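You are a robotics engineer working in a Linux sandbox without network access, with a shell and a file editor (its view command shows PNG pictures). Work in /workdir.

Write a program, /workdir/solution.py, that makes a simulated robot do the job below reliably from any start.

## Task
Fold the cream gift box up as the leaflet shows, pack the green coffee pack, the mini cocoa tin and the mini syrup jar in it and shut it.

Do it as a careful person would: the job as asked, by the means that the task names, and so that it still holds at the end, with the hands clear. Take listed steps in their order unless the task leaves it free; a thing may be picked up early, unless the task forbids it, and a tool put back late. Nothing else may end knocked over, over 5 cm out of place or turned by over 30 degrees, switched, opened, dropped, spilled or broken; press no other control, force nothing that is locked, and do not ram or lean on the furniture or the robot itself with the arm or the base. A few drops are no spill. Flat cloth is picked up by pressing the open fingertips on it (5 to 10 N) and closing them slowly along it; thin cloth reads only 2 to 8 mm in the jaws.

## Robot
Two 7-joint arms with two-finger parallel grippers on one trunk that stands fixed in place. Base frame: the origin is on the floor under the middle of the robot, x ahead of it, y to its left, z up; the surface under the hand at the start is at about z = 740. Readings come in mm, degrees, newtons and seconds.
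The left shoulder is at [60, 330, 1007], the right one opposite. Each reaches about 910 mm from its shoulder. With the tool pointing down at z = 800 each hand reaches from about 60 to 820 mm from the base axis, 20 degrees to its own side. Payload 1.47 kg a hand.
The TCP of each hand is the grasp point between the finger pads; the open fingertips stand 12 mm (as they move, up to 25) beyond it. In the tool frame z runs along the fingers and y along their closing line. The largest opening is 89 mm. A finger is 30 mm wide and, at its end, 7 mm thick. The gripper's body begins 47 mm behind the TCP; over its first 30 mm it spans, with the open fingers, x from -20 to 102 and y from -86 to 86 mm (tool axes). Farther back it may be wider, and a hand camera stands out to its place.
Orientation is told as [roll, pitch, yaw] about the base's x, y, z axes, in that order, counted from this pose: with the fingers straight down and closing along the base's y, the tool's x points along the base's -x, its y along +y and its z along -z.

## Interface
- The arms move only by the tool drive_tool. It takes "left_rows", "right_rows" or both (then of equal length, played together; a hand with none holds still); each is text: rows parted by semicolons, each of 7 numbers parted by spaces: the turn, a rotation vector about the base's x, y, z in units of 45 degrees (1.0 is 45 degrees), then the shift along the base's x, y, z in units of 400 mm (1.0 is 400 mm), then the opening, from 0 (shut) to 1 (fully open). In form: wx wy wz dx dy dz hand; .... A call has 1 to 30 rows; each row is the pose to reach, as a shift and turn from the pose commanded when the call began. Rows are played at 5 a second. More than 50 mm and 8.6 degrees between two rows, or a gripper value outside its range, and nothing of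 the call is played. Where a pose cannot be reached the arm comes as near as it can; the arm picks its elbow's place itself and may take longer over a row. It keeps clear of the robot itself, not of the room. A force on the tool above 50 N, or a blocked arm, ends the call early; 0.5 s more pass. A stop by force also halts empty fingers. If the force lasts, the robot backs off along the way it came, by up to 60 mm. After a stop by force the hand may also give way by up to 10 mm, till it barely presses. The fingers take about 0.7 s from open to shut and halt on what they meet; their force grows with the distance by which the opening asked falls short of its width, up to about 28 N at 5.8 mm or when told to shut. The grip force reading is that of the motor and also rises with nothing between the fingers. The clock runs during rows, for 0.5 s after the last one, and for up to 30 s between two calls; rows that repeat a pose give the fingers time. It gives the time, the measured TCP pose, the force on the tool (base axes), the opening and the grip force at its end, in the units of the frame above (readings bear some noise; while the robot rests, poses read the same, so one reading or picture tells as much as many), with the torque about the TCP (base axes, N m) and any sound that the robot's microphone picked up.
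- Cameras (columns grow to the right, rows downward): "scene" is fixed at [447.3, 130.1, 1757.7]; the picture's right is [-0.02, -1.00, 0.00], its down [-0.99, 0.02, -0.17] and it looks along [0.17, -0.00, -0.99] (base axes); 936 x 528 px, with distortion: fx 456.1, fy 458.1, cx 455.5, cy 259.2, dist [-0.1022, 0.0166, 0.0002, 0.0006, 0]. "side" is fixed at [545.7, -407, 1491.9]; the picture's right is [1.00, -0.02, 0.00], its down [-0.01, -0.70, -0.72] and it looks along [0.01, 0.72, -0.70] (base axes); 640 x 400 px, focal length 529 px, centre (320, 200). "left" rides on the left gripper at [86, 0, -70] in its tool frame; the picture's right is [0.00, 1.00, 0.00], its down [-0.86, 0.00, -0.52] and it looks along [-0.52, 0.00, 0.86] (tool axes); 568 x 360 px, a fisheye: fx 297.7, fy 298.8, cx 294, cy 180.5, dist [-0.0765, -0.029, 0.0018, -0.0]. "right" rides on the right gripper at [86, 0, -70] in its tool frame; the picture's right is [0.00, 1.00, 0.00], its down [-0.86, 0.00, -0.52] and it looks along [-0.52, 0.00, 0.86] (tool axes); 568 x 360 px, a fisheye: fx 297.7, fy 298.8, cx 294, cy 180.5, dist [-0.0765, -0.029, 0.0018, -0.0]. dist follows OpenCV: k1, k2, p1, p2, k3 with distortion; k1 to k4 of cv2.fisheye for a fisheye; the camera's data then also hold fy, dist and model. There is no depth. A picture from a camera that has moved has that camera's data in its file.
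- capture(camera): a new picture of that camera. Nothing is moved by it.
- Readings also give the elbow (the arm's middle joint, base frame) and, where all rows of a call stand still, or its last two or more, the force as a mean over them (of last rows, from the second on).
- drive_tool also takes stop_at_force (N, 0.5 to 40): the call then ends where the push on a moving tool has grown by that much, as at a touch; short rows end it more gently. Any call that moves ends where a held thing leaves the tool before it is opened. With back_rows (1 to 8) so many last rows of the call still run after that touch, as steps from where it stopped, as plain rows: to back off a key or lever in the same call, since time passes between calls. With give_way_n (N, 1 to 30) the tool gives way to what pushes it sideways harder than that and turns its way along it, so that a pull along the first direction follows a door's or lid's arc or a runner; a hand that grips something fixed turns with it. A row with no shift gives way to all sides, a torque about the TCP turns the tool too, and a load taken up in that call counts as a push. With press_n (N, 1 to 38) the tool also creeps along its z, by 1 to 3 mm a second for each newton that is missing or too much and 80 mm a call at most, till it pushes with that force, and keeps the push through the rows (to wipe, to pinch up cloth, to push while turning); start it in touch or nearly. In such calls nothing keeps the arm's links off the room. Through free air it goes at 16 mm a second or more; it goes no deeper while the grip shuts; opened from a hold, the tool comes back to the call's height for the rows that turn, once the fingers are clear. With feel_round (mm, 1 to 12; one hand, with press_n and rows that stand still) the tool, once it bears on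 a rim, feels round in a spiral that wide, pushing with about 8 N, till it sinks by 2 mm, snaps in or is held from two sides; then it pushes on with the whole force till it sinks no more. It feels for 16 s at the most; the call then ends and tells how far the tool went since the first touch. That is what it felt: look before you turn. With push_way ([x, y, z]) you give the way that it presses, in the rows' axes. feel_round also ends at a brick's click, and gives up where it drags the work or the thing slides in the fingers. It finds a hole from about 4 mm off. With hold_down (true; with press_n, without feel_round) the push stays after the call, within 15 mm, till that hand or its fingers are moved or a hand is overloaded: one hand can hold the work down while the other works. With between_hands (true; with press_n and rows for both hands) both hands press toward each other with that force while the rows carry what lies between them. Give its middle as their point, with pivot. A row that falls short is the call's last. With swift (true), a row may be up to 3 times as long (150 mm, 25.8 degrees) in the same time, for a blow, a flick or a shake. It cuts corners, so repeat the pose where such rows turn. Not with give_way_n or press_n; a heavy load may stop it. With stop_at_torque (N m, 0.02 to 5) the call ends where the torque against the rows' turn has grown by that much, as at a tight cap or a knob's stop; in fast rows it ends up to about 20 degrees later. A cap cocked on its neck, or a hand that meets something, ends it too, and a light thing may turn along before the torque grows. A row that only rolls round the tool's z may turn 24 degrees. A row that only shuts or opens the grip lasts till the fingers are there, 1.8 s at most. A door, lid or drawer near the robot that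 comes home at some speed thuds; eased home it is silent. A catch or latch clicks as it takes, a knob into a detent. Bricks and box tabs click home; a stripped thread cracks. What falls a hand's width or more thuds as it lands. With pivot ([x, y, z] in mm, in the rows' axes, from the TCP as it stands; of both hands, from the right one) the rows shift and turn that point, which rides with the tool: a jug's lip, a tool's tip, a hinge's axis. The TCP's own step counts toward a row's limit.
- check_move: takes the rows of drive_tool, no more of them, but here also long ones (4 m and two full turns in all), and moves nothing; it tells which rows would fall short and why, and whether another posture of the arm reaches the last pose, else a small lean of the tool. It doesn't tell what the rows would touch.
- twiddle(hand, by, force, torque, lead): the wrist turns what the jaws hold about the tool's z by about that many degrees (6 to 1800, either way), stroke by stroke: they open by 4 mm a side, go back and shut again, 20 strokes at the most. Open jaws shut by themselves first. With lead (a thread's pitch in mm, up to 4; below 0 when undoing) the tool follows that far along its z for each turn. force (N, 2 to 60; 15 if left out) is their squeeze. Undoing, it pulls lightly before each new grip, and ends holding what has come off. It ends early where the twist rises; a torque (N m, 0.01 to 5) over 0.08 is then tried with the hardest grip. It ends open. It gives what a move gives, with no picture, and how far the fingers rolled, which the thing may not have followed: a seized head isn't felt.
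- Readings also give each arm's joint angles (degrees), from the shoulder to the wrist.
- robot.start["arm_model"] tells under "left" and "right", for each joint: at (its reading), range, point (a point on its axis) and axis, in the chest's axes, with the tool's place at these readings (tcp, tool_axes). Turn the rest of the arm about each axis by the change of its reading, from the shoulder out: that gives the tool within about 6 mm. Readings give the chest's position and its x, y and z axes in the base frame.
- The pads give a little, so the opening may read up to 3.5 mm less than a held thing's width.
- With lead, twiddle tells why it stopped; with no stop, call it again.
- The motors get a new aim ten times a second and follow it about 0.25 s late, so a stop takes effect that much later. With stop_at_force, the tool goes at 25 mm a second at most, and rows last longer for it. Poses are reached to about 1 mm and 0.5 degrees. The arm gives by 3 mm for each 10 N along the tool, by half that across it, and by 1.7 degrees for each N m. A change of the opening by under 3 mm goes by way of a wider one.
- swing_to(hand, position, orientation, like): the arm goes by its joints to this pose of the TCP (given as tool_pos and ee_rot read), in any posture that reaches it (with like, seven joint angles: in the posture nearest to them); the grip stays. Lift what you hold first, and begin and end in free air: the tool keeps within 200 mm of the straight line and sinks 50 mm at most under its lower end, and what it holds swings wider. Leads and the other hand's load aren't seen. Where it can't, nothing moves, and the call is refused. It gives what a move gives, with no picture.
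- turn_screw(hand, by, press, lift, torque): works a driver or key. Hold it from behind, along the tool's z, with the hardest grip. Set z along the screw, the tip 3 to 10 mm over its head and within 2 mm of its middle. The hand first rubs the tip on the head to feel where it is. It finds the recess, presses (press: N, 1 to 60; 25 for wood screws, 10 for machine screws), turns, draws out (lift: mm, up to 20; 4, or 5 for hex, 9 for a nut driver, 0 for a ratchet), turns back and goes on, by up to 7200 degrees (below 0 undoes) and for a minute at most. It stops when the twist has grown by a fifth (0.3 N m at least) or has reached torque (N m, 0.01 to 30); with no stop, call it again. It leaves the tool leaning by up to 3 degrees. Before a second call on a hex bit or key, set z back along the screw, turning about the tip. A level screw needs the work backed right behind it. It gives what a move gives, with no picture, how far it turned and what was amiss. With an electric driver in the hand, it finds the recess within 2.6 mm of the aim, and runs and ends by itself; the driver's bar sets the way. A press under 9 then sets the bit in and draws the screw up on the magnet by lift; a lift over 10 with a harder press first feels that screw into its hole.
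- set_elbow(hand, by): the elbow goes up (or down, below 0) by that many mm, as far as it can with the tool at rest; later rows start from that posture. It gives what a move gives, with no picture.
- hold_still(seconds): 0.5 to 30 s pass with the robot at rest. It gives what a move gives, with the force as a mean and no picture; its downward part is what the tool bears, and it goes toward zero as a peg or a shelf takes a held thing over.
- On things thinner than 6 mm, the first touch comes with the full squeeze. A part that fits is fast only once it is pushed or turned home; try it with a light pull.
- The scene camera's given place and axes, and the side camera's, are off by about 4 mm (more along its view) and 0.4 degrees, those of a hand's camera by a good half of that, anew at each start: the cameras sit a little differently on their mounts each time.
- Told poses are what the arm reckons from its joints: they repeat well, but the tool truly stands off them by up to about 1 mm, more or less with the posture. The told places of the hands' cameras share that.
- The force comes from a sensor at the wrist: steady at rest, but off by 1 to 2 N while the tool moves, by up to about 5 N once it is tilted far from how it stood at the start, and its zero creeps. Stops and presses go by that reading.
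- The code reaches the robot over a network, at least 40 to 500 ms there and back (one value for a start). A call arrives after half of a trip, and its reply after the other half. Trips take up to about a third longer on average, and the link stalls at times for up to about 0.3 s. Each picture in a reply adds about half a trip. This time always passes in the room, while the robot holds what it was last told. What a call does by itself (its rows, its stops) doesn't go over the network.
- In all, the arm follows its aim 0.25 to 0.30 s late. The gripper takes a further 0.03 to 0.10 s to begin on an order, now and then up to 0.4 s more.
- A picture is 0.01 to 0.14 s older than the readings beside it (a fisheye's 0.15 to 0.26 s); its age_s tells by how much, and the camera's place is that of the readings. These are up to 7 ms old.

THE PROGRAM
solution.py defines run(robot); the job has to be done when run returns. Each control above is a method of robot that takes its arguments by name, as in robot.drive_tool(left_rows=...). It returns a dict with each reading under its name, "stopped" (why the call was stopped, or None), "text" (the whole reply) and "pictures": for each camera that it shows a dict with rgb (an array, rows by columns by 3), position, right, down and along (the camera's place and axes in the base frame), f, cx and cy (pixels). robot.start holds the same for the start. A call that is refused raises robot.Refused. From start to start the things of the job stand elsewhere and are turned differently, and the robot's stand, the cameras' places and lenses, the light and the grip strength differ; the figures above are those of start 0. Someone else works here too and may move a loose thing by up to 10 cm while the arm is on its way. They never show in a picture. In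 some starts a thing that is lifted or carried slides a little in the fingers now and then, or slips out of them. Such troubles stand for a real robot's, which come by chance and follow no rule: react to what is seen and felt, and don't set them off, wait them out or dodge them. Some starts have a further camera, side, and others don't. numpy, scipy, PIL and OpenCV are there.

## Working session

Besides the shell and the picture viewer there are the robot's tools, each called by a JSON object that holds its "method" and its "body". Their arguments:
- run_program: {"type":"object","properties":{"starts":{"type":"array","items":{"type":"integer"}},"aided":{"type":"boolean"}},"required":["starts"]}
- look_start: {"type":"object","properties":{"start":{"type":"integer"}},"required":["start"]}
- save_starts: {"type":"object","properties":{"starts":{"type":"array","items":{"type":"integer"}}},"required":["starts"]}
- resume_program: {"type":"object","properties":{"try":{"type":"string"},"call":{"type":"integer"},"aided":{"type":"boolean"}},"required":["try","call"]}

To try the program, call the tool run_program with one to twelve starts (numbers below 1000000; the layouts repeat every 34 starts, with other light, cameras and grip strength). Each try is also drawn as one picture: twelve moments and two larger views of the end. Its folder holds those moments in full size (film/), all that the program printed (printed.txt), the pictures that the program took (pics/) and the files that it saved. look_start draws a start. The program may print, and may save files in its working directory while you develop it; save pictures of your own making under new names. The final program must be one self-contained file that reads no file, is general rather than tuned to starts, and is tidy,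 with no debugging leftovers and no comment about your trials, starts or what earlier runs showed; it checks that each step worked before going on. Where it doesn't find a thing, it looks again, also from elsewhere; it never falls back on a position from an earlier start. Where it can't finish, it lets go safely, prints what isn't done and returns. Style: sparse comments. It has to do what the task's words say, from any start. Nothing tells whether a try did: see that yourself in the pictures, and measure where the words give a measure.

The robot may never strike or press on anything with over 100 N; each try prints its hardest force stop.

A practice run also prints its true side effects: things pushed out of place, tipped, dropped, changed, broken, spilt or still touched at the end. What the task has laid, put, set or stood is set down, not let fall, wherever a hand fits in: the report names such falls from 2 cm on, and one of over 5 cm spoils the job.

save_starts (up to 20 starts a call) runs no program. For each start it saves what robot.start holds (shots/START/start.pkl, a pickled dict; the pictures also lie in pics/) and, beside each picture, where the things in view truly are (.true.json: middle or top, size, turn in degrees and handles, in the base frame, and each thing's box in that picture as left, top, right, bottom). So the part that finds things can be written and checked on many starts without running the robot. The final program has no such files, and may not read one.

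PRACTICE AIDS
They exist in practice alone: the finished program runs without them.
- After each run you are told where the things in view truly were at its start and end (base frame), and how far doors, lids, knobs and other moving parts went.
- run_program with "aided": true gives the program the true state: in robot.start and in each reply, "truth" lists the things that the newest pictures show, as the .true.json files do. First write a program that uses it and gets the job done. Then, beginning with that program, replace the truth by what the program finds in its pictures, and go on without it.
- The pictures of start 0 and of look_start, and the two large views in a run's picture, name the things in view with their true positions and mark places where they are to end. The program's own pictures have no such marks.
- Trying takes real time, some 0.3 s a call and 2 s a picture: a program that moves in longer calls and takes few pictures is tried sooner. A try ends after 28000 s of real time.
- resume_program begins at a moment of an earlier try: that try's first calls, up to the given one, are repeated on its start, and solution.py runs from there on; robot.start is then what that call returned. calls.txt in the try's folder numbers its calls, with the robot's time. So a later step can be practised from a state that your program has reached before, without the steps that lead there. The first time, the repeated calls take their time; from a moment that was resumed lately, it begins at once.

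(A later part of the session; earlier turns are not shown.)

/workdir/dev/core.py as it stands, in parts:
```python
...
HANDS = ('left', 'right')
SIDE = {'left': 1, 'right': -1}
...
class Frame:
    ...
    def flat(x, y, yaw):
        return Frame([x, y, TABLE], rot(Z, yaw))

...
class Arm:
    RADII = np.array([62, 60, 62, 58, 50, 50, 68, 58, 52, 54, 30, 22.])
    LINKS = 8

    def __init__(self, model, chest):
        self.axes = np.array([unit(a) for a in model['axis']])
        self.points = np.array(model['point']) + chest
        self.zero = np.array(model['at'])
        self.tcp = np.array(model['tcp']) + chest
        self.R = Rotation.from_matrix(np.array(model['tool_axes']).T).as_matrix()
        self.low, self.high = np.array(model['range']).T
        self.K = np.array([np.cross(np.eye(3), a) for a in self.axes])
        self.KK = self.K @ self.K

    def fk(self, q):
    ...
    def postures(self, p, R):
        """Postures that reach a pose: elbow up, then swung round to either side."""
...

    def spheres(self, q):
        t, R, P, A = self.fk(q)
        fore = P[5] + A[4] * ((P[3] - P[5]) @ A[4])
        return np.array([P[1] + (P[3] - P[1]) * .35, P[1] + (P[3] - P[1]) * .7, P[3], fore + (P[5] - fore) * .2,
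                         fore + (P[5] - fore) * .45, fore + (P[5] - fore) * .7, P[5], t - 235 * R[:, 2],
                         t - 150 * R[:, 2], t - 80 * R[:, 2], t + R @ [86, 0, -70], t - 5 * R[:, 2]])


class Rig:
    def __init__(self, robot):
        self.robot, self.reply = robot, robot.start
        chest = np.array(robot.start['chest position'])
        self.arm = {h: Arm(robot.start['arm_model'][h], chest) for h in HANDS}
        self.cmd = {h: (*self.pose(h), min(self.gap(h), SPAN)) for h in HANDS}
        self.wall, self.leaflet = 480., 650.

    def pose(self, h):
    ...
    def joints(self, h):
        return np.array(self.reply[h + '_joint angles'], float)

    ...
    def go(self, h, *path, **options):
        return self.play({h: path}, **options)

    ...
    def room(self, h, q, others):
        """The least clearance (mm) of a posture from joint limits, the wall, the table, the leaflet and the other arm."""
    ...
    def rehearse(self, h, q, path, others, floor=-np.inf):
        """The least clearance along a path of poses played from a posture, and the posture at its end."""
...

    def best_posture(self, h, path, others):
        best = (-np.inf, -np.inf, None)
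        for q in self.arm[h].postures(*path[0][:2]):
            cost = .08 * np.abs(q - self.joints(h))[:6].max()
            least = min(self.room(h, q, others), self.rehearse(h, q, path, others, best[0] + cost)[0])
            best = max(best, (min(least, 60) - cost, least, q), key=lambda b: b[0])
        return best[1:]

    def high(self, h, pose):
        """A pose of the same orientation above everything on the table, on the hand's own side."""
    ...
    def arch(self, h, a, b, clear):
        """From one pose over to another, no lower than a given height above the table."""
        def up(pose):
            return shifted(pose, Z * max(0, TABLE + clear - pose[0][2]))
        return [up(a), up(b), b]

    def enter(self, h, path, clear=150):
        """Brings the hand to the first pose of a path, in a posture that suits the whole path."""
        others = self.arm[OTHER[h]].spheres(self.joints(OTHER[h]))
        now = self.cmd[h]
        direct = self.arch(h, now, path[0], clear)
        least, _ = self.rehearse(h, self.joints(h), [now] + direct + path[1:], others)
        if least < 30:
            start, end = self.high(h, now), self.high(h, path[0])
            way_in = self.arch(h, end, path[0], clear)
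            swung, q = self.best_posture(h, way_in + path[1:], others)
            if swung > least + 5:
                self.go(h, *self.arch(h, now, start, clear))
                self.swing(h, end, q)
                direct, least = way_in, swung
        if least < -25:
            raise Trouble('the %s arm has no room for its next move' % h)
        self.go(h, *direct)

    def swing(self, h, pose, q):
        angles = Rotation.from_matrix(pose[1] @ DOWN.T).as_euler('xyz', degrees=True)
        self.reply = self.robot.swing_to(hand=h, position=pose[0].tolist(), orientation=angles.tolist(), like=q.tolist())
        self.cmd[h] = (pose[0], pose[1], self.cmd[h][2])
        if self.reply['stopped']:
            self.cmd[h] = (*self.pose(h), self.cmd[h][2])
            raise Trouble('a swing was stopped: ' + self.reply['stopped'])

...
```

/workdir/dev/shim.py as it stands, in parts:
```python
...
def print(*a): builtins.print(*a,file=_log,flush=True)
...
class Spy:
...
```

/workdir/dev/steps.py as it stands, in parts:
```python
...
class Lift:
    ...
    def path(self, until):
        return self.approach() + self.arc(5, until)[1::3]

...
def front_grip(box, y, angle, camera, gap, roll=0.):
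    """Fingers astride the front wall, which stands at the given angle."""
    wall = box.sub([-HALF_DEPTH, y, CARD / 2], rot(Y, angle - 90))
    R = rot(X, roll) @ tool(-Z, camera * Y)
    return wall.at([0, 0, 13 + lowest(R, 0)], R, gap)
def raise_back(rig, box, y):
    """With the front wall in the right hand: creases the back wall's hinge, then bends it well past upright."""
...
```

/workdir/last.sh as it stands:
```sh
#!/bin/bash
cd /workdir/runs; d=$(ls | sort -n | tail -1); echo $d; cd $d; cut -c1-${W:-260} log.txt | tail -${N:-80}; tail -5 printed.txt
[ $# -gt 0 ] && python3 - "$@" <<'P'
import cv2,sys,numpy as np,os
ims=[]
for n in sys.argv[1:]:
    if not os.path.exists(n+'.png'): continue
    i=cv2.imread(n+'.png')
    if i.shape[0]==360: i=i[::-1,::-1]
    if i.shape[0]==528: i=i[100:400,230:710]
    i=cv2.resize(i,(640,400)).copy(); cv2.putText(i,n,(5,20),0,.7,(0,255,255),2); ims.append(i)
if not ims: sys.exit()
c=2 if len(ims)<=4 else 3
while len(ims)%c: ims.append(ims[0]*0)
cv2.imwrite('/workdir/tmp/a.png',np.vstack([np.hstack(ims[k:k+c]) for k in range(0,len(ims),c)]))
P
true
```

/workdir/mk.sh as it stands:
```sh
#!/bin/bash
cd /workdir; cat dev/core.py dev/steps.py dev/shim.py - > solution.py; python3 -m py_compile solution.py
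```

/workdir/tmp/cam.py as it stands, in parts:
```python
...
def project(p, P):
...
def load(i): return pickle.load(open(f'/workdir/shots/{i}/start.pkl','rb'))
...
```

{"method": "resume_program", "body": {"try": "024_start0", "call": 43, "aided": true}}

```text
start 0: the program crashed; ended at 71 s after 4 calls; force stops 0; side effects: gift front is still touched; picture: runs/027_start0/film.png
truly, at the start (base frame, mm): cream gift box middle [500.0, 100.0, 741.0], turned -89.0 degrees; green coffee pack middle [675.0, 408.0, 756.0], turned -120.0 degrees; cream gift box inside top [504.0, 100.0, 743.0], turned -89.0 degrees; mini cocoa tin middle [722.0, 264.0, 758.0], turned 23.0 degrees; mini syrup jar middle [490.0, 388.0, 760.0], turned 74.0 degrees; cream gift box right front ear middle [428.0, -14.0, 741.0], turned to -0.0 degrees (shut 90.0, open 0.0); cream gift box right outer wall middle [503.0, -19.0, 741.0], turned to -0.0 degrees (shut 90.0, open 0.0); cream gift box front wall middle [424.0, 98.0, 741.0], turned to 0.0 degrees (shut 90.0, open 0.0); cream gift box right wall top middle [504.0, -48.0, 741.0], turned to -0.0 degrees (shut 90.0, open 0.0); cream gift box right inner wall middle [505.0, -76.0, 741.0], turned to 0.0 degrees (shut 90.0, open 0.0); cream gift box right back ear middle [579.0, -10.0, 741.0], turned to 0.0 degrees (shut 90.0, open 0.0); cream gift box back wall middle [577.0, 102.0, 741.0], turned to -0.0 degrees (shut 90.0, open 0.0); cream gift box left front ear middle [422.0, 210.0, 741.0], turned to -0.0 degrees (shut 90.0, open 0.0); cream gift box left outer wall middle [497.0, 219.0, 741.0], turned to -0.0 degrees (shut 90.0, open 0.0); cream gift box right lid wing middle [656.0, 3.0, 741.0],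 turned to 0.0 degrees (shut 90.0, open 0.0); cream gift box lid middle [653.0, 104.0, 741.0], turned to -0.0 degrees (shut 90.0, open 0.0)
truly, at the end (base frame, mm): cream gift box middle [465.0, -14.0, 742.0], turned -90.0 degrees; green coffee pack middle [675.0, 408.0, 756.0], turned -120.0 degrees; cream gift box inside top [469.0, -14.0, 743.0], turned -90.0 degrees; mini cocoa tin middle [722.0, 264.0, 758.0], turned 23.0 degrees; cream gift box right front ear middle [414.0, -127.0, 766.0], turned to 0.0 degrees (shut 90.0, open 0.0); cream gift box front wall middle [413.0, -15.0, 768.0], turned to 89.1 degrees (shut 90.0, open 0.0); cream gift box right outer wall middle [465.0, -133.0, 742.0], turned to 0.4 degrees (shut 90.0, open 0.0); cream gift box right wall top middle [466.0, -162.0, 742.0], turned to -0.0 degrees (shut 90.0, open 0.0); cream gift box left back ear middle [540.0, 98.0, 742.0], turned to 0.0 degrees (shut 90.0, open 0.0); cream gift box right inner wall middle [466.0, -190.0, 742.0], turned to -0.0 degrees (shut 90.0, open 0.0); cream gift box left wall top middle [464.0, 133.0, 742.0], turned to -0.0 degrees (shut 90.0, open 0.0); cream gift box left inner wall middle [464.0, 161.0, 742.0], turned to -0.0 degrees (shut 90.0, open 0.0); cream gift box left outer wall middle [465.0, 105.0, 742.0], turned to 0.0 degrees (shut 90.0, open 0.0); cream gift box right back ear middle [541.0, -126.0, 742.0], turned to 0.3 degrees (shut 90.0, open 0.0); cream gift box back wall middle [542.0, -14.0, 742.0], turned to 0.4 degrees (shut 90.0, open 0.0); cream gift box left front ear middle [413.0, 98.0, 767.0], turned to 0.0 degrees (shut 90.0, open 0.0)
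truly, parts that move: cream gift box right front ear turns from 90 (shut) to 0 (open) degrees: -0 at the start, -0 to -0 on the way, 0 at the end; cream gift box right outer wall turns from 90 (shut) to 0 (open) degrees: -0 at the start, -0 to 0.4 on the way, 0.4 at the end; cream gift box front wall turns from 90 (shut) to 0 (open) degrees: 0 at the start, 0 to 89.3 on the way, 89.1 at the end; cream gift box right wall top turns from 90 (shut) to 0 (open) degrees: -0 at the start, -0 to -0 on the way, -0 at the end; cream gift box right inner wall turns from 90 (shut) to 0 (open) degrees: 0 at the start, 0 to 0 on the way, -0 at the end; cream gift box right back ear turns from 90 (shut) to 0 (open) degrees: 0 at the start, 0 to 0.3 on the way, 0.3 at the end; cream gift box back wall turns from 90 (shut) to 0 (open) degrees: -0 at the start, -0 to 0.4 on the way, 0.4 at the end; cream gift box left front ear turns from 90 (shut) to 0 (open) degrees: -0 at the start, -0 to -0 on the way, 0 at the end
Traceback (most recent call last):
  File "solution.py", line 502, in run
    rig.go(h,pose)
    ~~~~~~^^^^^^^^
  File "solution.py", line 230, in go
    return self.play({h: path}, **options)
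           ~~~~~~~~~^^^^^^^^^^^^^^^^^^^^^^
  File "solution.py", line 215, in play
    raise Trouble('a move was stopped: ' + stopped)
<run_path>.Trouble: a move was stopped: stopped in row 2 (left hand): the arm was blocked; the commanded pose is now the measured one
```

```bash
cd /workdir; ./last.sh; tail -1 runs/027*/joints.txt
```

```text
027_start0
   ! call 0  {'taken': ''}
[-31.4  10.3  37.2 132.4  43.4  44.   63.4]
[-32.   9.  37. 132.  43.  45.  64.] [-32.   9.  37. 132.  44.  45.  64.] 89.0 89.0 [150.0, 347.8, 1290.0] [ 150.4  348.5 1290. ]
[-31.  14.  38. 127.  39.  47.  56.] [-33.  15.  41. 127.  38.  47.  56.] 79.0 74.0 [174.0, 364.1, 1280.1] [ 174.3  364.  1279.8]
[-29.  20.  39. 121.  33.  50.  48.] [-31.  20.  41. 121.  32.  50.  49.] 70.0 65.0 [196.8, 372.9, 1268.1] [ 197.3  372.8 1267.6]
   ! call 4 stopped in row 2 (left hand): the arm was blocked; the commanded pose is now the measured  {'the left forearm leant on something, up to 18 N': ''}
    return self.play({h: path}, **options)
           ~~~~~~~~~^^^^^^^^^^^^^^^^^^^^^^
  File "solution.py", line 215, in play
    raise Trouble('a move was stopped: ' + stopped)
<run_path>.Trouble: a move was stopped: stopped in row 2 (left hand): the arm was blocked; the commanded pose is now the measured one
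[4, [-29.8, 23.4, 41.6, 117.7, 28.7, 51.3, 44.8], [528.4, 139.1, 861.4], [15.4, -34.6, -130.2], [209.9, 376.1, 1260.2], [-1.0, -0.2, 0.5], 0.0, [-103.6, -17.2, 140.7, 135.7, 19.8, 32.2, 111.2], [413.3, -76.0, 778.4], [-0.4, 0.2, 90.2], [122.0, -216.0, 1275.0], [-0.5, 0.4, 1.0], 2.9]
```

```bash
cd /workdir; cat tmp/cam.py; cat > tmp/ov.py <<'E'
import sys; sys.path.insert(0,'/workdir/tmp'); sys.path.insert(0,'/workdir/dev')
from cam import *
from core import *
import pickle
out=[]
for i in (0,3,7,12,18,26):
    s=pickle.load(open('/workdir/shots/%d/start.pkl'%i,'rb'))
    for c in ('scene',):
        cam=s['pictures'][c]; im=cam['rgb'][...,::-1].copy(); k=1.5; im=cv2.resize(im,None,fx=k,fy=k)
        for h in HANDS:
            arm=Arm(s['arm_model'][h],np.array(s['chest position'])); q=np.array(s[h+'_joint angles'])
            C=arm.spheres(q); t,R,P,A=arm.fk(q)
            for cc,r in zip(C,arm.RADII):
                p=project(cam,cc[None])[0]*k; d=(cc-np.array(cam['position']))@np.array(cam['along'])
                cv2.circle(im,tuple(int(v) for v in p),int(r*cam['f']/d*k),(0,0,255),1)
            for j in (3,5):
                a,b=project(cam,np.array([P[j],P[j]+100*A[j]]))*k; cv2.arrowedLine(im,tuple(int(v) for v in a),tuple(int(v) for v in b),(255,0,0),2)
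        out.append(im[230:,150:1250])
cv2.imwrite('/workdir/tmp/a.png',cv2.resize(np.vstack([np.hstack(out[k:k+2]) for k in (0,2,4)]),None,fx=.8,fy=.8))
E
python3 tmp/ov.py
```

```text
import numpy as np, cv2, json, pickle
def project(p, P):
    P=np.asarray(P,float); d=P-np.asarray(p['position'],float)
    x=d@np.asarray(p['right']); y=d@np.asarray(p['down']); z=d@np.asarray(p['along'])
    fx=p['f']; fy=p.get('fy',fx); k=p.get('dist'); m=p.get('model')
    if m=='fisheye':
        r=np.hypot(x,y)+1e-9; th=np.arctan2(r,z); t2=th*th
        td=th*(1+t2*(k[0]+t2*(k[1]+t2*(k[2]+t2*k[3]))))
        a,b=x/r*td,y/r*td
    else:
        a,b=x/z,y/z
        if k is not None:
            r2=a*a+b*b; g=1+r2*(k[0]+r2*(k[1]+r2*k[4]))
            a,b=a*g+2*k[2]*a*b+k[3]*(r2+2*a*a), b*g+k[2]*(r2+2*b*b)+2*k[3]*a*b
    return np.stack([fx*a+p['cx'],fy*b+p['cy']],-1)
def ortho(p,x0,x1,y0,y1,z,res=1.0):
    X,Y=np.meshgrid(np.arange(x1,x0,-res),np.arange(y1,y0,-res),indexing='ij')
    uv=project(p,np.stack([X,Y,np.full_like(X,z)],-1)).astype(np.float32)
    return cv2.remap(p['rgb'],uv[...,0],uv[...,1],cv2.INTER_CUBIC)
def load(i): return pickle.load(open(f'/workdir/shots/{i}/start.pkl','rb'))
def truth(i):
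    import glob
    th={}
    for f in glob.glob(f'/workdir/shots/{i}/pics/*.true.json'):
        for t in json.load(open(f))['things']: th[t['name']]=t
    return th
```

View /workdir/tmp/a.png

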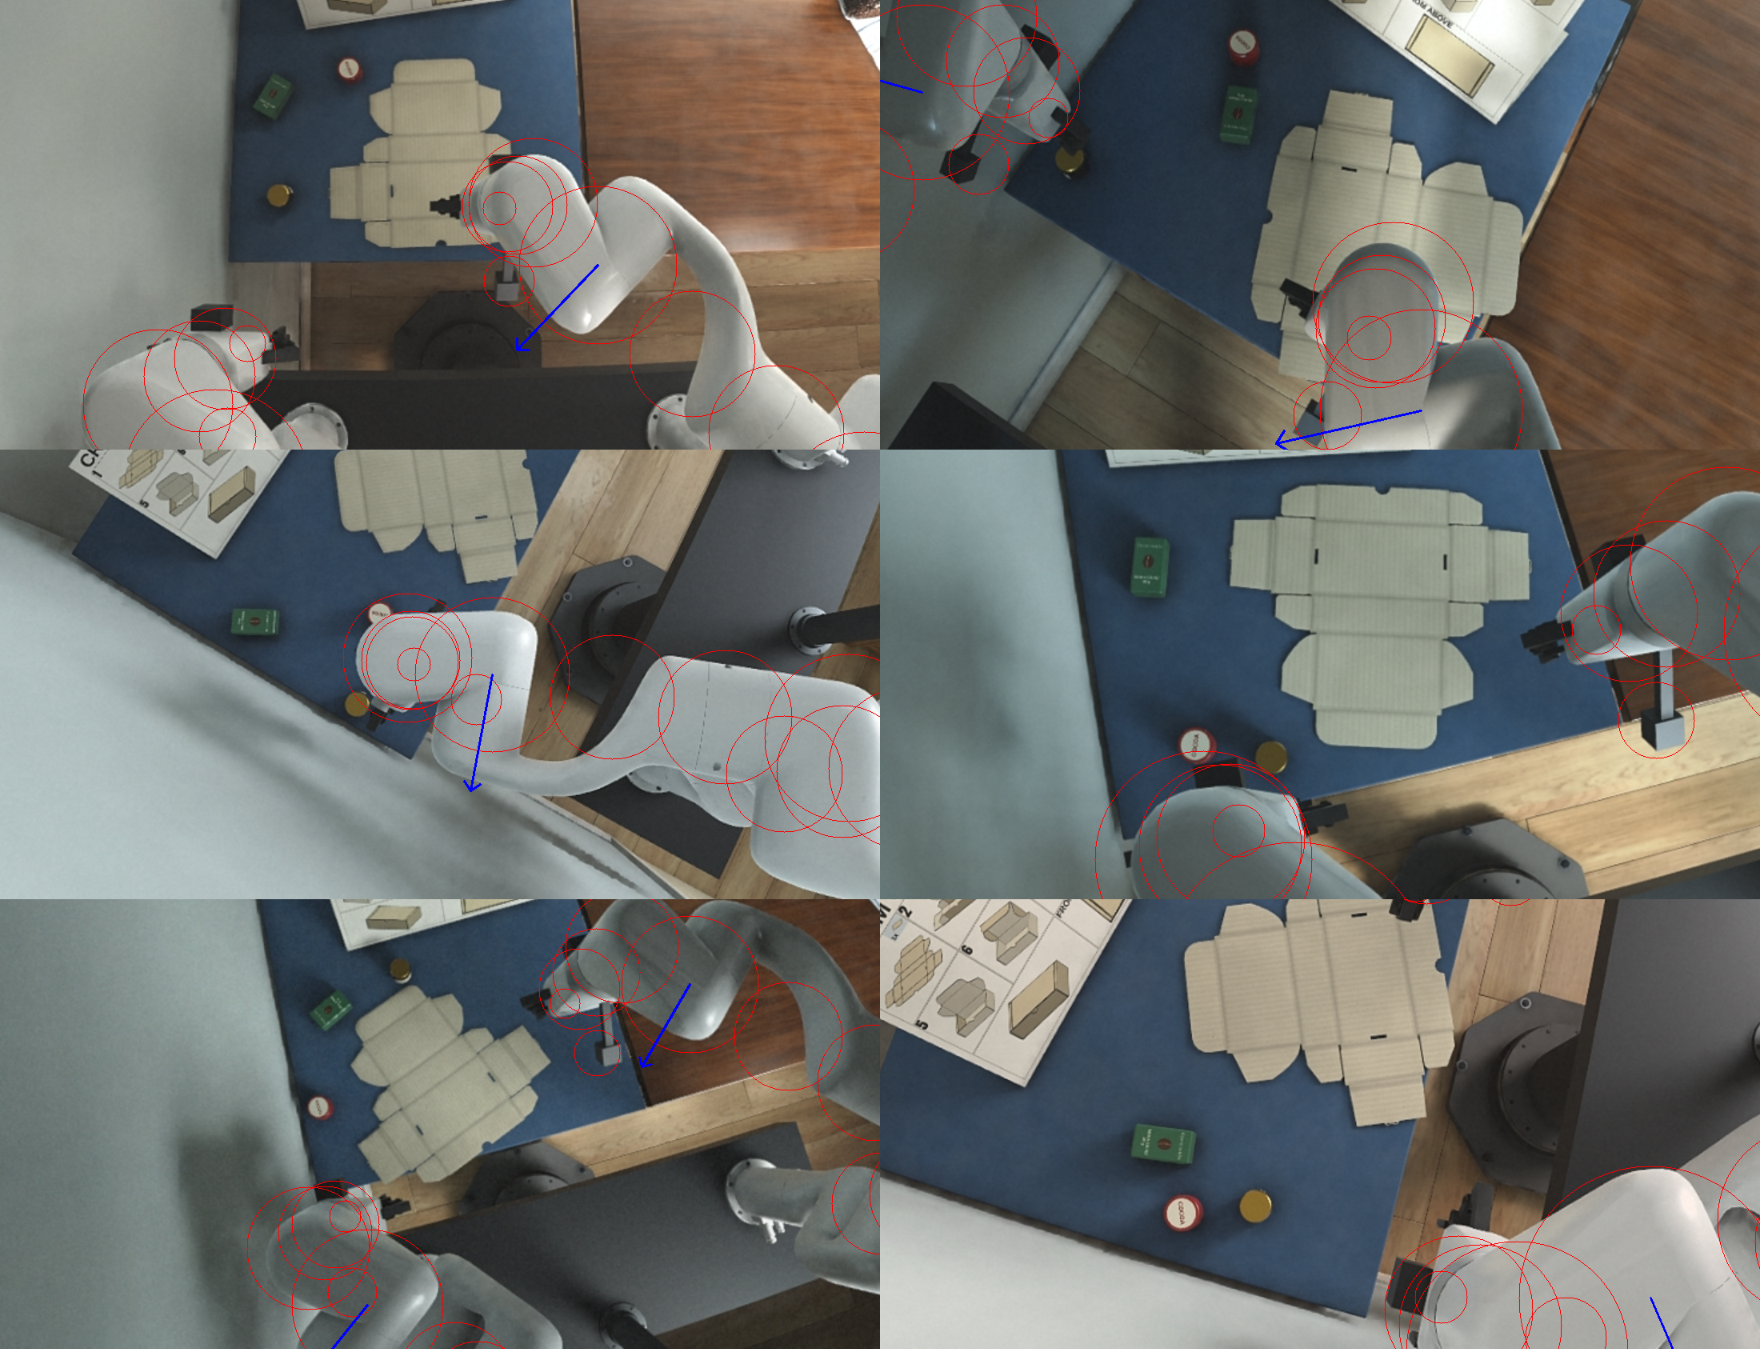

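```bash
cd /workdir; python3 - <<'E'
s=open('dev/core.py').read()
s=s.replace("""    RADII = np.array([62, 60, 62, 58, 50, 50, 68, 58, 52, 54, 30, 22.])
    LINKS = 8

    def __init__(self, model, chest):
""","""    RADII = np.array([56, 56, 58, 58, 54, 50, 30, 46, 56, 54, 50, 54, 28, 22.])
    LINKS = 10

    def __init__(self, model, chest, side):
        self.side = side
""")
i=s.index("    def spheres"); j=s.index("class Rig")
s=s[:i]+'''    def spheres(self, q):
        """The links as spheres; the housings of elbow and wrist stand out to the arm's own side."""
        t, R, P, A = self.fk(q)
        upper, fore = P[3] - P[1], A[4] * ((P[3] - P[5]) @ A[4])
        elbow, wrist = self.side * A[3], self.side * A[5]
        return np.array([P[1] + .35 * upper + 20 * elbow, P[1] + .7 * upper, P[3], P[3] + 68 * elbow,
                         P[5] + .75 * fore + 20 * elbow, P[5] + .48 * fore, P[5] + .22 * fore + 70 * wrist,
                         P[5] + 58 * wrist, P[5], t - 235 * R[:, 2], t - 150 * R[:, 2], t - 80 * R[:, 2],
                         t + R @ [86, 0, -70], t - 5 * R[:, 2]])


'''+s[j:]
s=s.replace("Arm(robot.start['arm_model'][h], chest)","Arm(robot.start['arm_model'][h], chest, SIDE[h])")
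open('dev/core.py','w').write(s)
E
cat > tmp/ov.py <<'E'
import sys; sys.path.insert(0,'/workdir/tmp'); sys.path.insert(0,'/workdir/dev')
from cam import *
from core import *
import pickle
out=[]
def draw(im,cam,s,qs,k):
    im=cv2.resize(im,None,fx=k,fy=k)
    for h in HANDS:
        arm=Arm(s['arm_model'][h],np.array(s['chest position']),SIDE[h]); q=np.array(qs[h])
        C=arm.spheres(q)
        for cc,r in zip(C,arm.RADII):
            p=project(cam,cc[None])[0]*k; d=(cc-np.array(cam['position']))@np.array(cam['along'])
            if d>100 and np.abs(p).max()<3000: cv2.circle(im,tuple(int(v) for v in p),int(r*cam['f']/d*k),(0,0,255),1)
    return im
s=load(0)
out.append(draw(cv2.resize(cv2.imread('/workdir/runs/027_start0/film/11_71s.png'),(936,528)),s['pictures']['scene'],s,{'left':[-29.8, 23.4, 41.6, 117.7, 28.7, 51.3, 44.8],'right':[-103.6, -17.2, 140.7, 135.7, 19.8, 32.2, 111.2]},1))
for i in (7,9,16):
    s=load(i); cam=s['pictures']['scene']
    out.append(draw(cam['rgb'][...,::-1].copy(),cam,s,{h:s[h+'_joint angles'] for h in HANDS},1))
cv2.imwrite('/workdir/tmp/a.png',np.vstack([np.hstack(out[k:k+2]) for k in (0,2)]))
E
ls runs/027_start0/film | tail -1; python3 tmp/ov.py
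```

```text
11_71s.png
```

View /workdir/tmp/a.png

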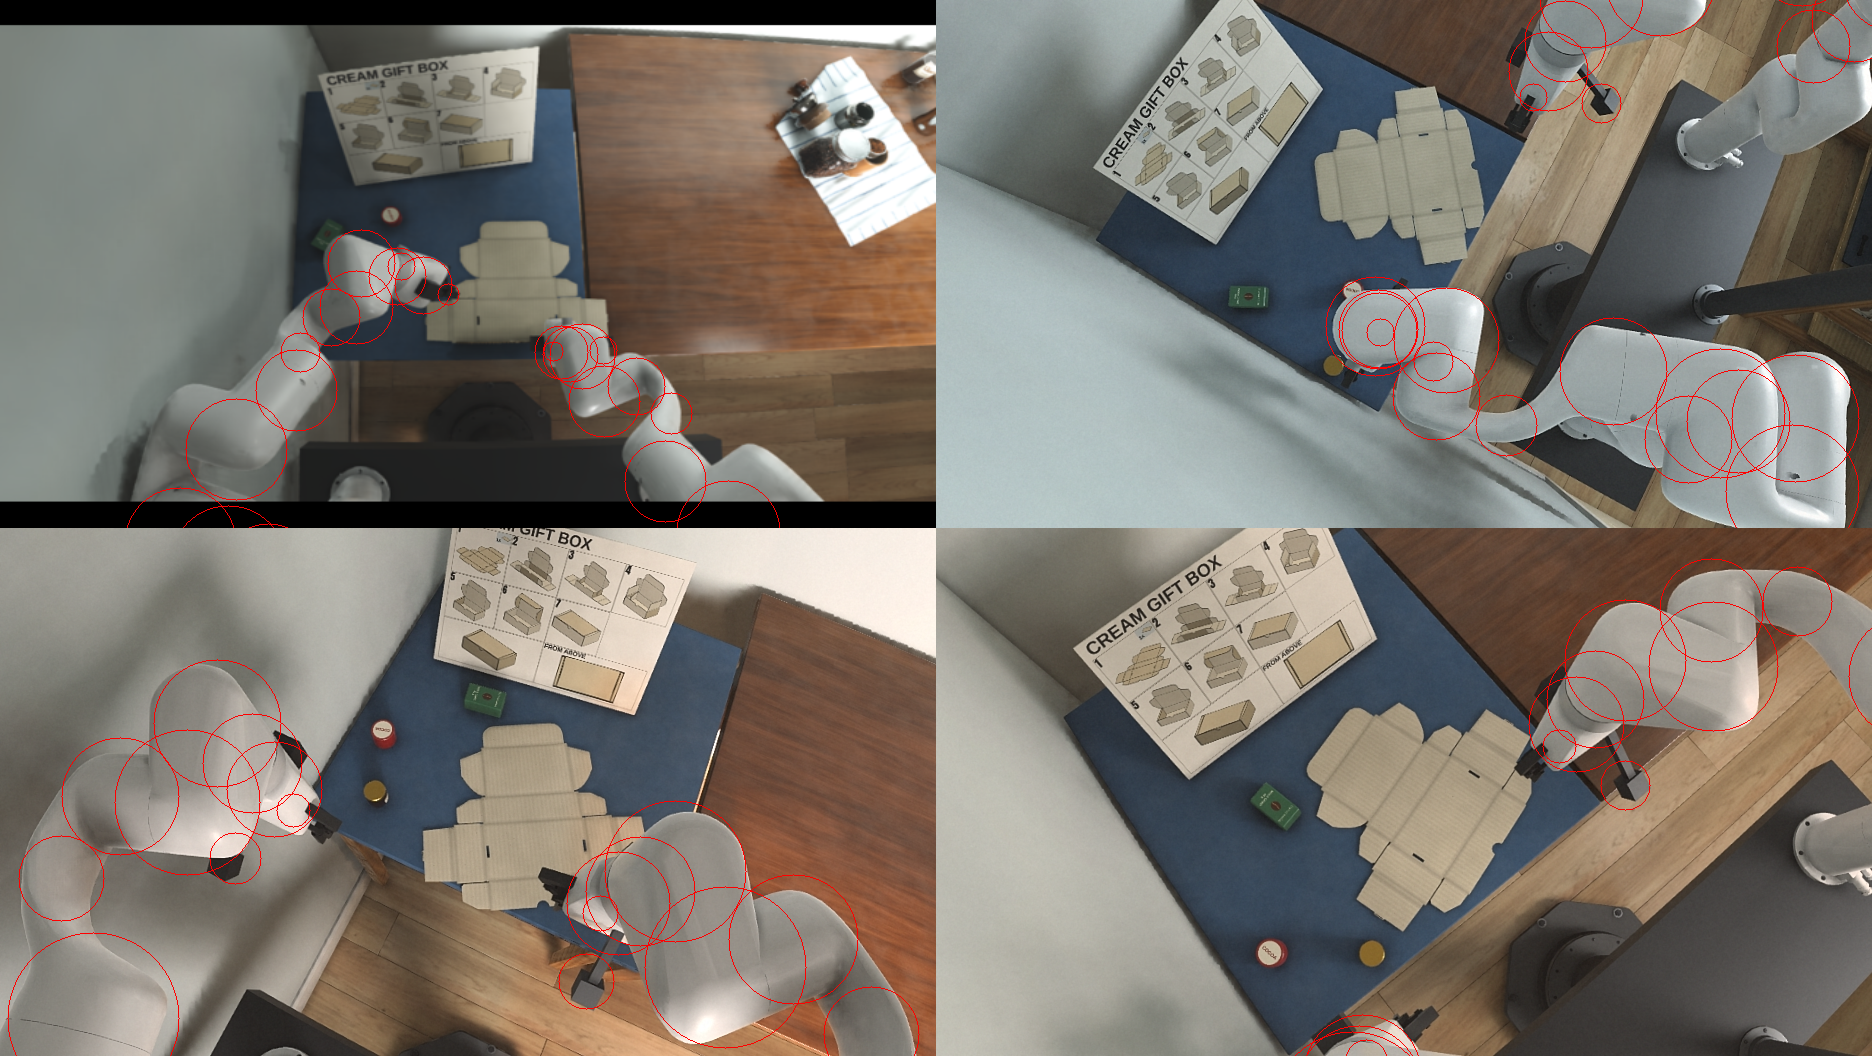

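```bash
cd /workdir; python3 - <<'E'
s=open('dev/core.py').read()
s=s.replace("[56, 56, 58, 58, 54, 50, 30,","[56, 56, 58, 56, 52, 54, 50, 30,").replace("LINKS = 10","LINKS = 11")
s=s.replace("""P[3] + 68 * elbow,
                         P[5] + .75 * fore + 20 * elbow, P[5] + .48 * fore, P[5] + .22 * fore + 70 * wrist,
                         P[5] + 58 * wrist, P[5], t - 235 * R[:, 2], t - 150 * R[:, 2], t - 80 * R[:, 2],
                         t + R @ [86, 0, -70], t - 5 * R[:, 2]])""","""P[3] + 68 * elbow,
                         P[5] + fore + 50 * elbow, P[5] + .75 * fore + 10 * elbow, P[5] + .48 * fore,
                         P[5] + .22 * fore + 70 * wrist, P[5] + 58 * wrist, P[5], t - 235 * R[:, 2],
                         t - 150 * R[:, 2], t - 80 * R[:, 2], t + R @ [86, 0, -70], t - 5 * R[:, 2]])""")
open('dev/core.py','w').write(s)
import sys; sys.path.insert(0,'tmp'); sys.path.insert(0,'dev')
from cam import *; from core import *
s=load(0); arm=Arm(s['arm_model']['left'],np.array(s['chest position']),1)
C=arm.spheres(np.array([-29.8, 23.4, 41.6, 117.7, 28.7, 51.3, 44.8])); print((C[:,1]+arm.RADII).round())
E
python3 tmp/lay.py 2>/dev/null | head -40
```

```text
[421. 418. 434. 496. 480. 419. 377. 387. 371. 334. 332. 278. 240. 262.
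 164.]
0 FR [ 375. -156.] a -0.7 size 640 715 box [122, 258] 1 [[293, 568], [342, 424], [109, 546]]
1 FR [ 428. -120.] a 0.0 size 710 652 box [142, 263] -26 [[331, 551], [173, 564], [248, 536]]
2 FR [ 432. -172.] a 0.0 size 658 712 box [250, 265] -170 [[336, 573], [242, 502], [162, 501]]
3 FR [ 414. -110.] a 0.0 size 658 720 box [193, 213] -70 [[263, 414], [355, 463], [88, 577]]
4 FR [324. -76.] a 0.0 size 660 718 box [142, 319] 9 [[241, 503], [271, 618], [156, 573]]
5 FR [ 271. -169.] a -0.4 size 655 717 box [222, 159] -58 [[147, 516], [72, 605], [76, 416]]
6 FR [ 224. -106.] a 0.0 size 654 712 box [243, 228] -177 [[189, 482], [209, 603], [321, 578]]
7 FR [ 429. -114.] a -0.4 size 660 717 box [142, 162] 38 [[333, 588], [152, 470], [110, 616]]
8 FR [ 366. -112.] a 0.0 size 658 712 box [186, 216] 9 [[240, 560], [157, 465], [303, 414]]
9 FR [441. 154.] a -5.1 size 411 454 box [153, -18] 29 [[362, 204], [200, 334], [90, 279]]
10 FR [ 372. -116.] a 0.2 size 682 657 box [167, 227] -11 [[160, 596], [395, 580], [102, 521]]
11 FR [ 318. -168.] a 0.0 size 662 720 box [172, 182] -128 [[283, 547], [58, 505], [159, 556]]
12 FR [ 370. -116.] a 0.0 size 650 706 box [283, 253] 165 [[336, 557], [95, 539], [60, 450]]
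13 FR [ 422. -178.] a 0.0 size 712 656 box [172, 277] -155 [[232, 508], [291, 597], [128, 522]]
14 FR [372. -62.] a 0.0 size 652 710 box [178, 275] -33 [[310, 482], [121, 474], [127, 555]]
15 FR [ 422. -164.] a -0.4 size 655 712 box [155, 257] 4 [[159, 582], [62, 493], [225, 454]]
16 FR [378. -70.] a 0.0 size 644 710 box [139, 224] 18 [[324, 443], [134, 586], [36, 460]]
17 FR [ 429. -164.] a 0.3 size 709 653 box [75, 263] 6 [[317, 435], [98, 512], [218, 481]]
18 FR [ 274. -182.] a 0.0 size 666 720 box [102, 375] 21 [[340, 569], [158, 629], [383, 415]]
19 FR [422. -76.] a 0.0 size 714 656 box [158, 287] -8 [[230, 610], [123, 601], [116, 522]]
20 FR [375. -18.] a 0.2 size 713 656 box [114, 251] 20 [[350, 522], [75, 577], [167, 574]]
21 FR [ 413. -124.] a -0.4 size 661 715 box [186, 270] 118 [[363, 564], [243, 539], [309, 445]]
22 FR [ 266. -173.] a -0.8 size 660 724 box [150, 238] 1 [[301, 500], [132, 543], [216, 553]]
23 FR [ 372. -162.] a 0.0 size 718 660 box [143, 208] -9 [[373, 523], [224, 450], [194, 540]]
24 FR [324. 247.] a 7.3 size 592 172 box [58, -156] -4 [[300, 79], [178, 55], [187, 129]]
25 FR [ 370. -168.] a 0.0 size 652 712 box [102, 230] 4 [[160, 563], [256, 423], [49, 455]]
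26 FR [ 376. -188.] a 0.0 size 718 662 box [104, 246] 23 [[301, 539], [250, 613], [165, 580]]
27 FR [ 367. -122.] a -0.4 size 647 709 box [147, 260] 5 [[269, 466], [185, 562], [104, 514]]
28 FR [ 472. -120.] a 0.0 size 662 678 box [132, 212] -32 [[340, 444], [108, 549], [254, 493]]
29 FR [416. -62.] a 0.0 size 718 660 box [199, 225] -35 [[282, 573], [119, 586], [224, 456]]
30 FR [324. -60.] a 0.0 size 712 590 box [189, 202] -4 [[241, 495], [377, 589], [109, 505]]
31 FR [ 212. -118.] a 0.0 size 722 658 box [190, 293] -1 [[335, 501], [269, 619], [258, 522]]
32 FR [ 420. -116.] a 0.0 size 664 730 box [161, 192] 23 [[45, 471], [320, 591], [247, 497]]
33 FR [ 372. -106.] a 0.0 size 652 714 box [126, 292] -21 [[299, 433], [252, 600], [392, 535]]
```

```bash
cd /workdir; python3 - <<'E'
s=open('dev/core.py').read()
s=s.replace('''    def best_posture(self, h, path, others):
        best = (-np.inf, -np.inf, None)
        for q in self.arm[h].postures(*path[0][:2]):
            cost = .08 * np.abs(q - self.joints(h))[:6].max()
            least = min(self.room(h, q, others), self.rehearse(h, q, path, others, best[0] + cost)[0])
            best = max(best, (min(least, 60) - cost, least, q), key=lambda b: b[0])
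        return best[1:]
''','''    def best_posture(self, h, now, path, others):
        """The posture to swing to for a path, and the clearance that it leaves."""
        best = (-np.inf, -np.inf, None)
        for q in self.arm[h].postures(*path[0][:2]):
            cost = .08 * np.abs(q - now)[:6].max()
            least = min(self.room(h, now + k * (q - now), others) for k in np.linspace(.15, 1, 7))
            if least - cost > best[0]:
                least = min(least, self.rehearse(h, q, path, others, best[0] + cost)[0])
                best = max(best, (min(least, 50) - cost, least, q), key=lambda b: b[0])
        return best[1:]
''')
s=s.replace('''        if least < 30:
            start, end = self.high(h, now), self.high(h, path[0])
            way_in = self.arch(h, end, path[0], clear)
            swung, q = self.best_posture(h, way_in + path[1:], others)
            if swung > least + 5:
                self.go(h, *self.arch(h, now, start, clear))
                self.swing(h, end, q)
                direct, least = way_in, swung
        if least < -25:''','''        if least < 20:
            end = self.high(h, path[0])
            way_out, way_in = self.arch(h, now, self.high(h, now), clear), self.arch(h, end, path[0], clear)
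            _, q = self.rehearse(h, self.joints(h), [now] + way_out, others)
            swung, q = self.best_posture(h, q, [end] + way_in + path[1:], others)
            if swung > least + 5:
                self.go(h, *way_out)
                self.swing(h, end, q)
                direct, least = way_in, swung
        print('   enter',h,round(least))
        if least < -10:''')
open('dev/core.py','w').write(s)
E
./mk.sh <<'E'
def run(robot):
    rig=Rig(Spy(robot)); rig.wall,rig.leaflet=499,800
    B=Frame.flat(465,-16,0)
    rig.cmd['right']=front_grip(B,-60,90,-1,0)
    raise_back(rig,B,-60)
E
```

```text
(no output)
```

{"method": "resume_program", "body": {"try": "024_start0", "call": 43, "aided": true}}

```text
start 0: the program ran to its end; ended at 107 s after 31 calls; force stops 0; side effects: gift front is still touched; picture: runs/028_start0/film.png
truly, at the start (base frame, mm): cream gift box middle [500.0, 100.0, 741.0], turned -89.0 degrees; green coffee pack middle [675.0, 408.0, 756.0], turned -120.0 degrees; cream gift box inside top [504.0, 100.0, 743.0], turned -89.0 degrees; mini cocoa tin middle [722.0, 264.0, 758.0], turned 23.0 degrees; mini syrup jar middle [490.0, 388.0, 760.0], turned 74.0 degrees; cream gift box right front ear middle [428.0, -14.0, 741.0], turned to -0.0 degrees (shut 90.0, open 0.0); cream gift box right outer wall middle [503.0, -19.0, 741.0], turned to -0.0 degrees (shut 90.0, open 0.0); cream gift box front wall middle [424.0, 98.0, 741.0], turned to 0.0 degrees (shut 90.0, open 0.0); cream gift box right wall top middle [504.0, -48.0, 741.0], turned to -0.0 degrees (shut 90.0, open 0.0); cream gift box right inner wall middle [505.0, -76.0, 741.0], turned to 0.0 degrees (shut 90.0, open 0.0); cream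 gift box right back ear middle [579.0, -10.0, 741.0], turned to 0.0 degrees (shut 90.0, open 0.0); cream gift box back wall middle [577.0, 102.0, 741.0], turned to -0.0 degrees (shut 90.0, open 0.0); cream gift box left front ear middle [422.0, 210.0, 741.0], turned to -0.0 degrees (shut 90.0, open 0.0); cream gift box left outer wall middle [497.0, 219.0, 741.0], turned to -0.0 degrees (shut 90.0, open 0.0); cream gift box right lid wing middle [656.0, 3.0, 741.0], turned to 0.0 degrees (shut 90.0, open 0.0); cream gift box lid middle [653.0, 104.0, 741.0], turned to -0.0 degrees (shut 90.0, open 0.0)
truly, at the end (base frame, mm): cream gift box middle [465.0, -14.0, 742.0], turned -90.0 degrees; green coffee pack middle [675.0, 408.0, 756.0], turned -120.0 degrees; cream gift box inside top [469.0, -14.0, 743.0], turned -90.0 degrees; mini cocoa tin middle [722.0, 264.0, 758.0], turned 23.0 degrees; mini syrup jar middle [490.0, 388.0, 760.0], turned 74.0 degrees; cream gift box right front ear middle [413.0, -127.0, 766.0], turned to 0.0 degrees (shut 90.0, open 0.0); cream gift box front wall middle [413.0, -14.0, 767.0], turned to 89.5 degrees (shut 90.0, open 0.0); cream gift box right outer wall middle [465.0, -133.0, 742.0], turned to 0.1 degrees (shut 90.0, open 0.0); cream gift box tuck flap middle [574.0, -15.0, 904.0], turned to -0.7 degrees (shut 90.0, open 0.0); cream gift box right wall top middle [465.0, -162.0, 742.0], turned to 0.2 degrees (shut 90.0, open 0.0); cream gift box right back ear middle [525.0, -127.0, 764.0], turned to -0.7 degrees (shut 90.0, open 0.0); cream gift box back wall middle [525.0, -14.0, 766.0], turned to 70.4 degrees (shut 90.0, open 0.0); cream gift box right inner wall middle [465.0, -190.0, 742.0], turned to 0.0 degrees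 (shut 90.0, open 0.0); cream gift box right lid wing middle [550.0, -115.0, 838.0], turned to 0.3 degrees (shut 90.0, open 0.0); cream gift box left lid wing middle [550.0, 86.0, 838.0], turned to 0.9 degrees (shut 90.0, open 0.0); cream gift box lid middle [550.0, -14.0, 837.0], turned to 0.5 degrees (shut 90.0, open 0.0)
truly, parts that move: cream gift box right front ear turns from 90 (shut) to 0 (open) degrees: -0 at the start, -0 to -0 on the way, 0 at the end; cream gift box right outer wall turns from 90 (shut) to 0 (open) degrees: -0 at the start, -0.5 to 0.6 on the way, 0.1 at the end; cream gift box front wall turns from 90 (shut) to 0 (open) degrees: 0 at the start, 0 to 89.6 on the way, 89.5 at the end; cream gift box right wall top turns from 90 (shut) to 0 (open) degrees: -0 at the start, -0 to 0.2 on the way, 0.2 at the end; cream gift box right inner wall turns from 90 (shut) to 0 (open) degrees: 0 at the start, 0 to 0 on the way, 0 at the end; cream gift box right back ear turns from 90 (shut) to 0 (open) degrees: 0 at the start, -0.7 to 0.3 on the way, -0.7 at the end; cream gift box back wall turns from 90 (shut) to 0 (open) degrees: -0 at the start, -0 to 140.7 on the way, 70.4 at the end; cream gift box left front ear turns from 90 (shut) to 0 (open) degrees: -0 at the start, -0 to -0 on the way, 0 at the end
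```

```bash
cd /workdir; ./last.sh b1 b2 c1 c2 c3 c4
```

```text
028_start0
   ! call 0  {'taken': ''}
   swing left [ -2. -11.  22. 129.  39.  76.  10.] [ -2. -11.  22. 129.  39.  76.  10.] 70.9
   enter left 61
pinned c11 t81 F[-2.9  0.1 29.2] gap0.0 F=89 box[465, -14, 742] 0 t1
tipped c12 t84 F[-2.7  1.6 -3.8] gap2.9 F=2 B=88 box[516, -14, 793] 0 t88
   ! call 13  {'taken': ''}
tipped c14 t85 F[ 3.7  0.4 -1.8] gap2.9 F=48 B=40 box[478, -14, 776] 0 t41
lowered c17 t90 F[0.3 1.  2.1] gap2.9 F=89 B=37 box[466, -14, 742] 0 t1
   ! call 18  {'taken': ''}
push60 c19 t93 F[-0.1 -0.3  0.5] gap0.0 F=89 B=59 lid=3 box[465, -14, 742] 0 t1
   ! call 20  {'taken': ''}
push115 c21 t96 F[ 0.7 -0.3  1.5] gap0.0 F=45 B=114 lid=6 box[465, -15, 742] 0 t0
   ! call 22  {'taken': ''}
push125 c23 t97 F[ 0.  -0.2  1.8] gap0.0 F=46 B=124 lid=6 box[465, -14, 743] 0 t1
push133 c24 t98 F[ 0.1 -0.6  1.5] gap0.0 F=46 B=132 lid=6 box[465, -14, 743] 0 t1
push138 c25 t99 F[ 1.9 -0.3  3.2] gap0.0 F=46 B=136 lid=7 box[464, -14, 743] 0 t1
push143 c26 t100 F[ 5.4 -0.6  8.5] gap0.0 F=45 B=138 lid=6 tuck=-4 Lbe=-3 box[463, -14, 742] 0 t0
push148 c27 t100 F[ 7.5  1.  18.7] gap0.0 F=45 B=140 lid=2 tuck=-4 Lbe=-7 box[463, -14, 741] 0 t0
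   ! call 28  {'taken': ''}
released c29 t104 F[-0.9  0.   0.5] gap0.0 F=44 B=74 Lbe~-7 box[465, -15, 742] 0 t0
front up c30 t107 F[-0.6 -0.1  2.1] gap2.9 F=90 B=70 Lbe~-7 box[464, -15, 742] 0 t0
   ! call 31  {'taken': ''}
```

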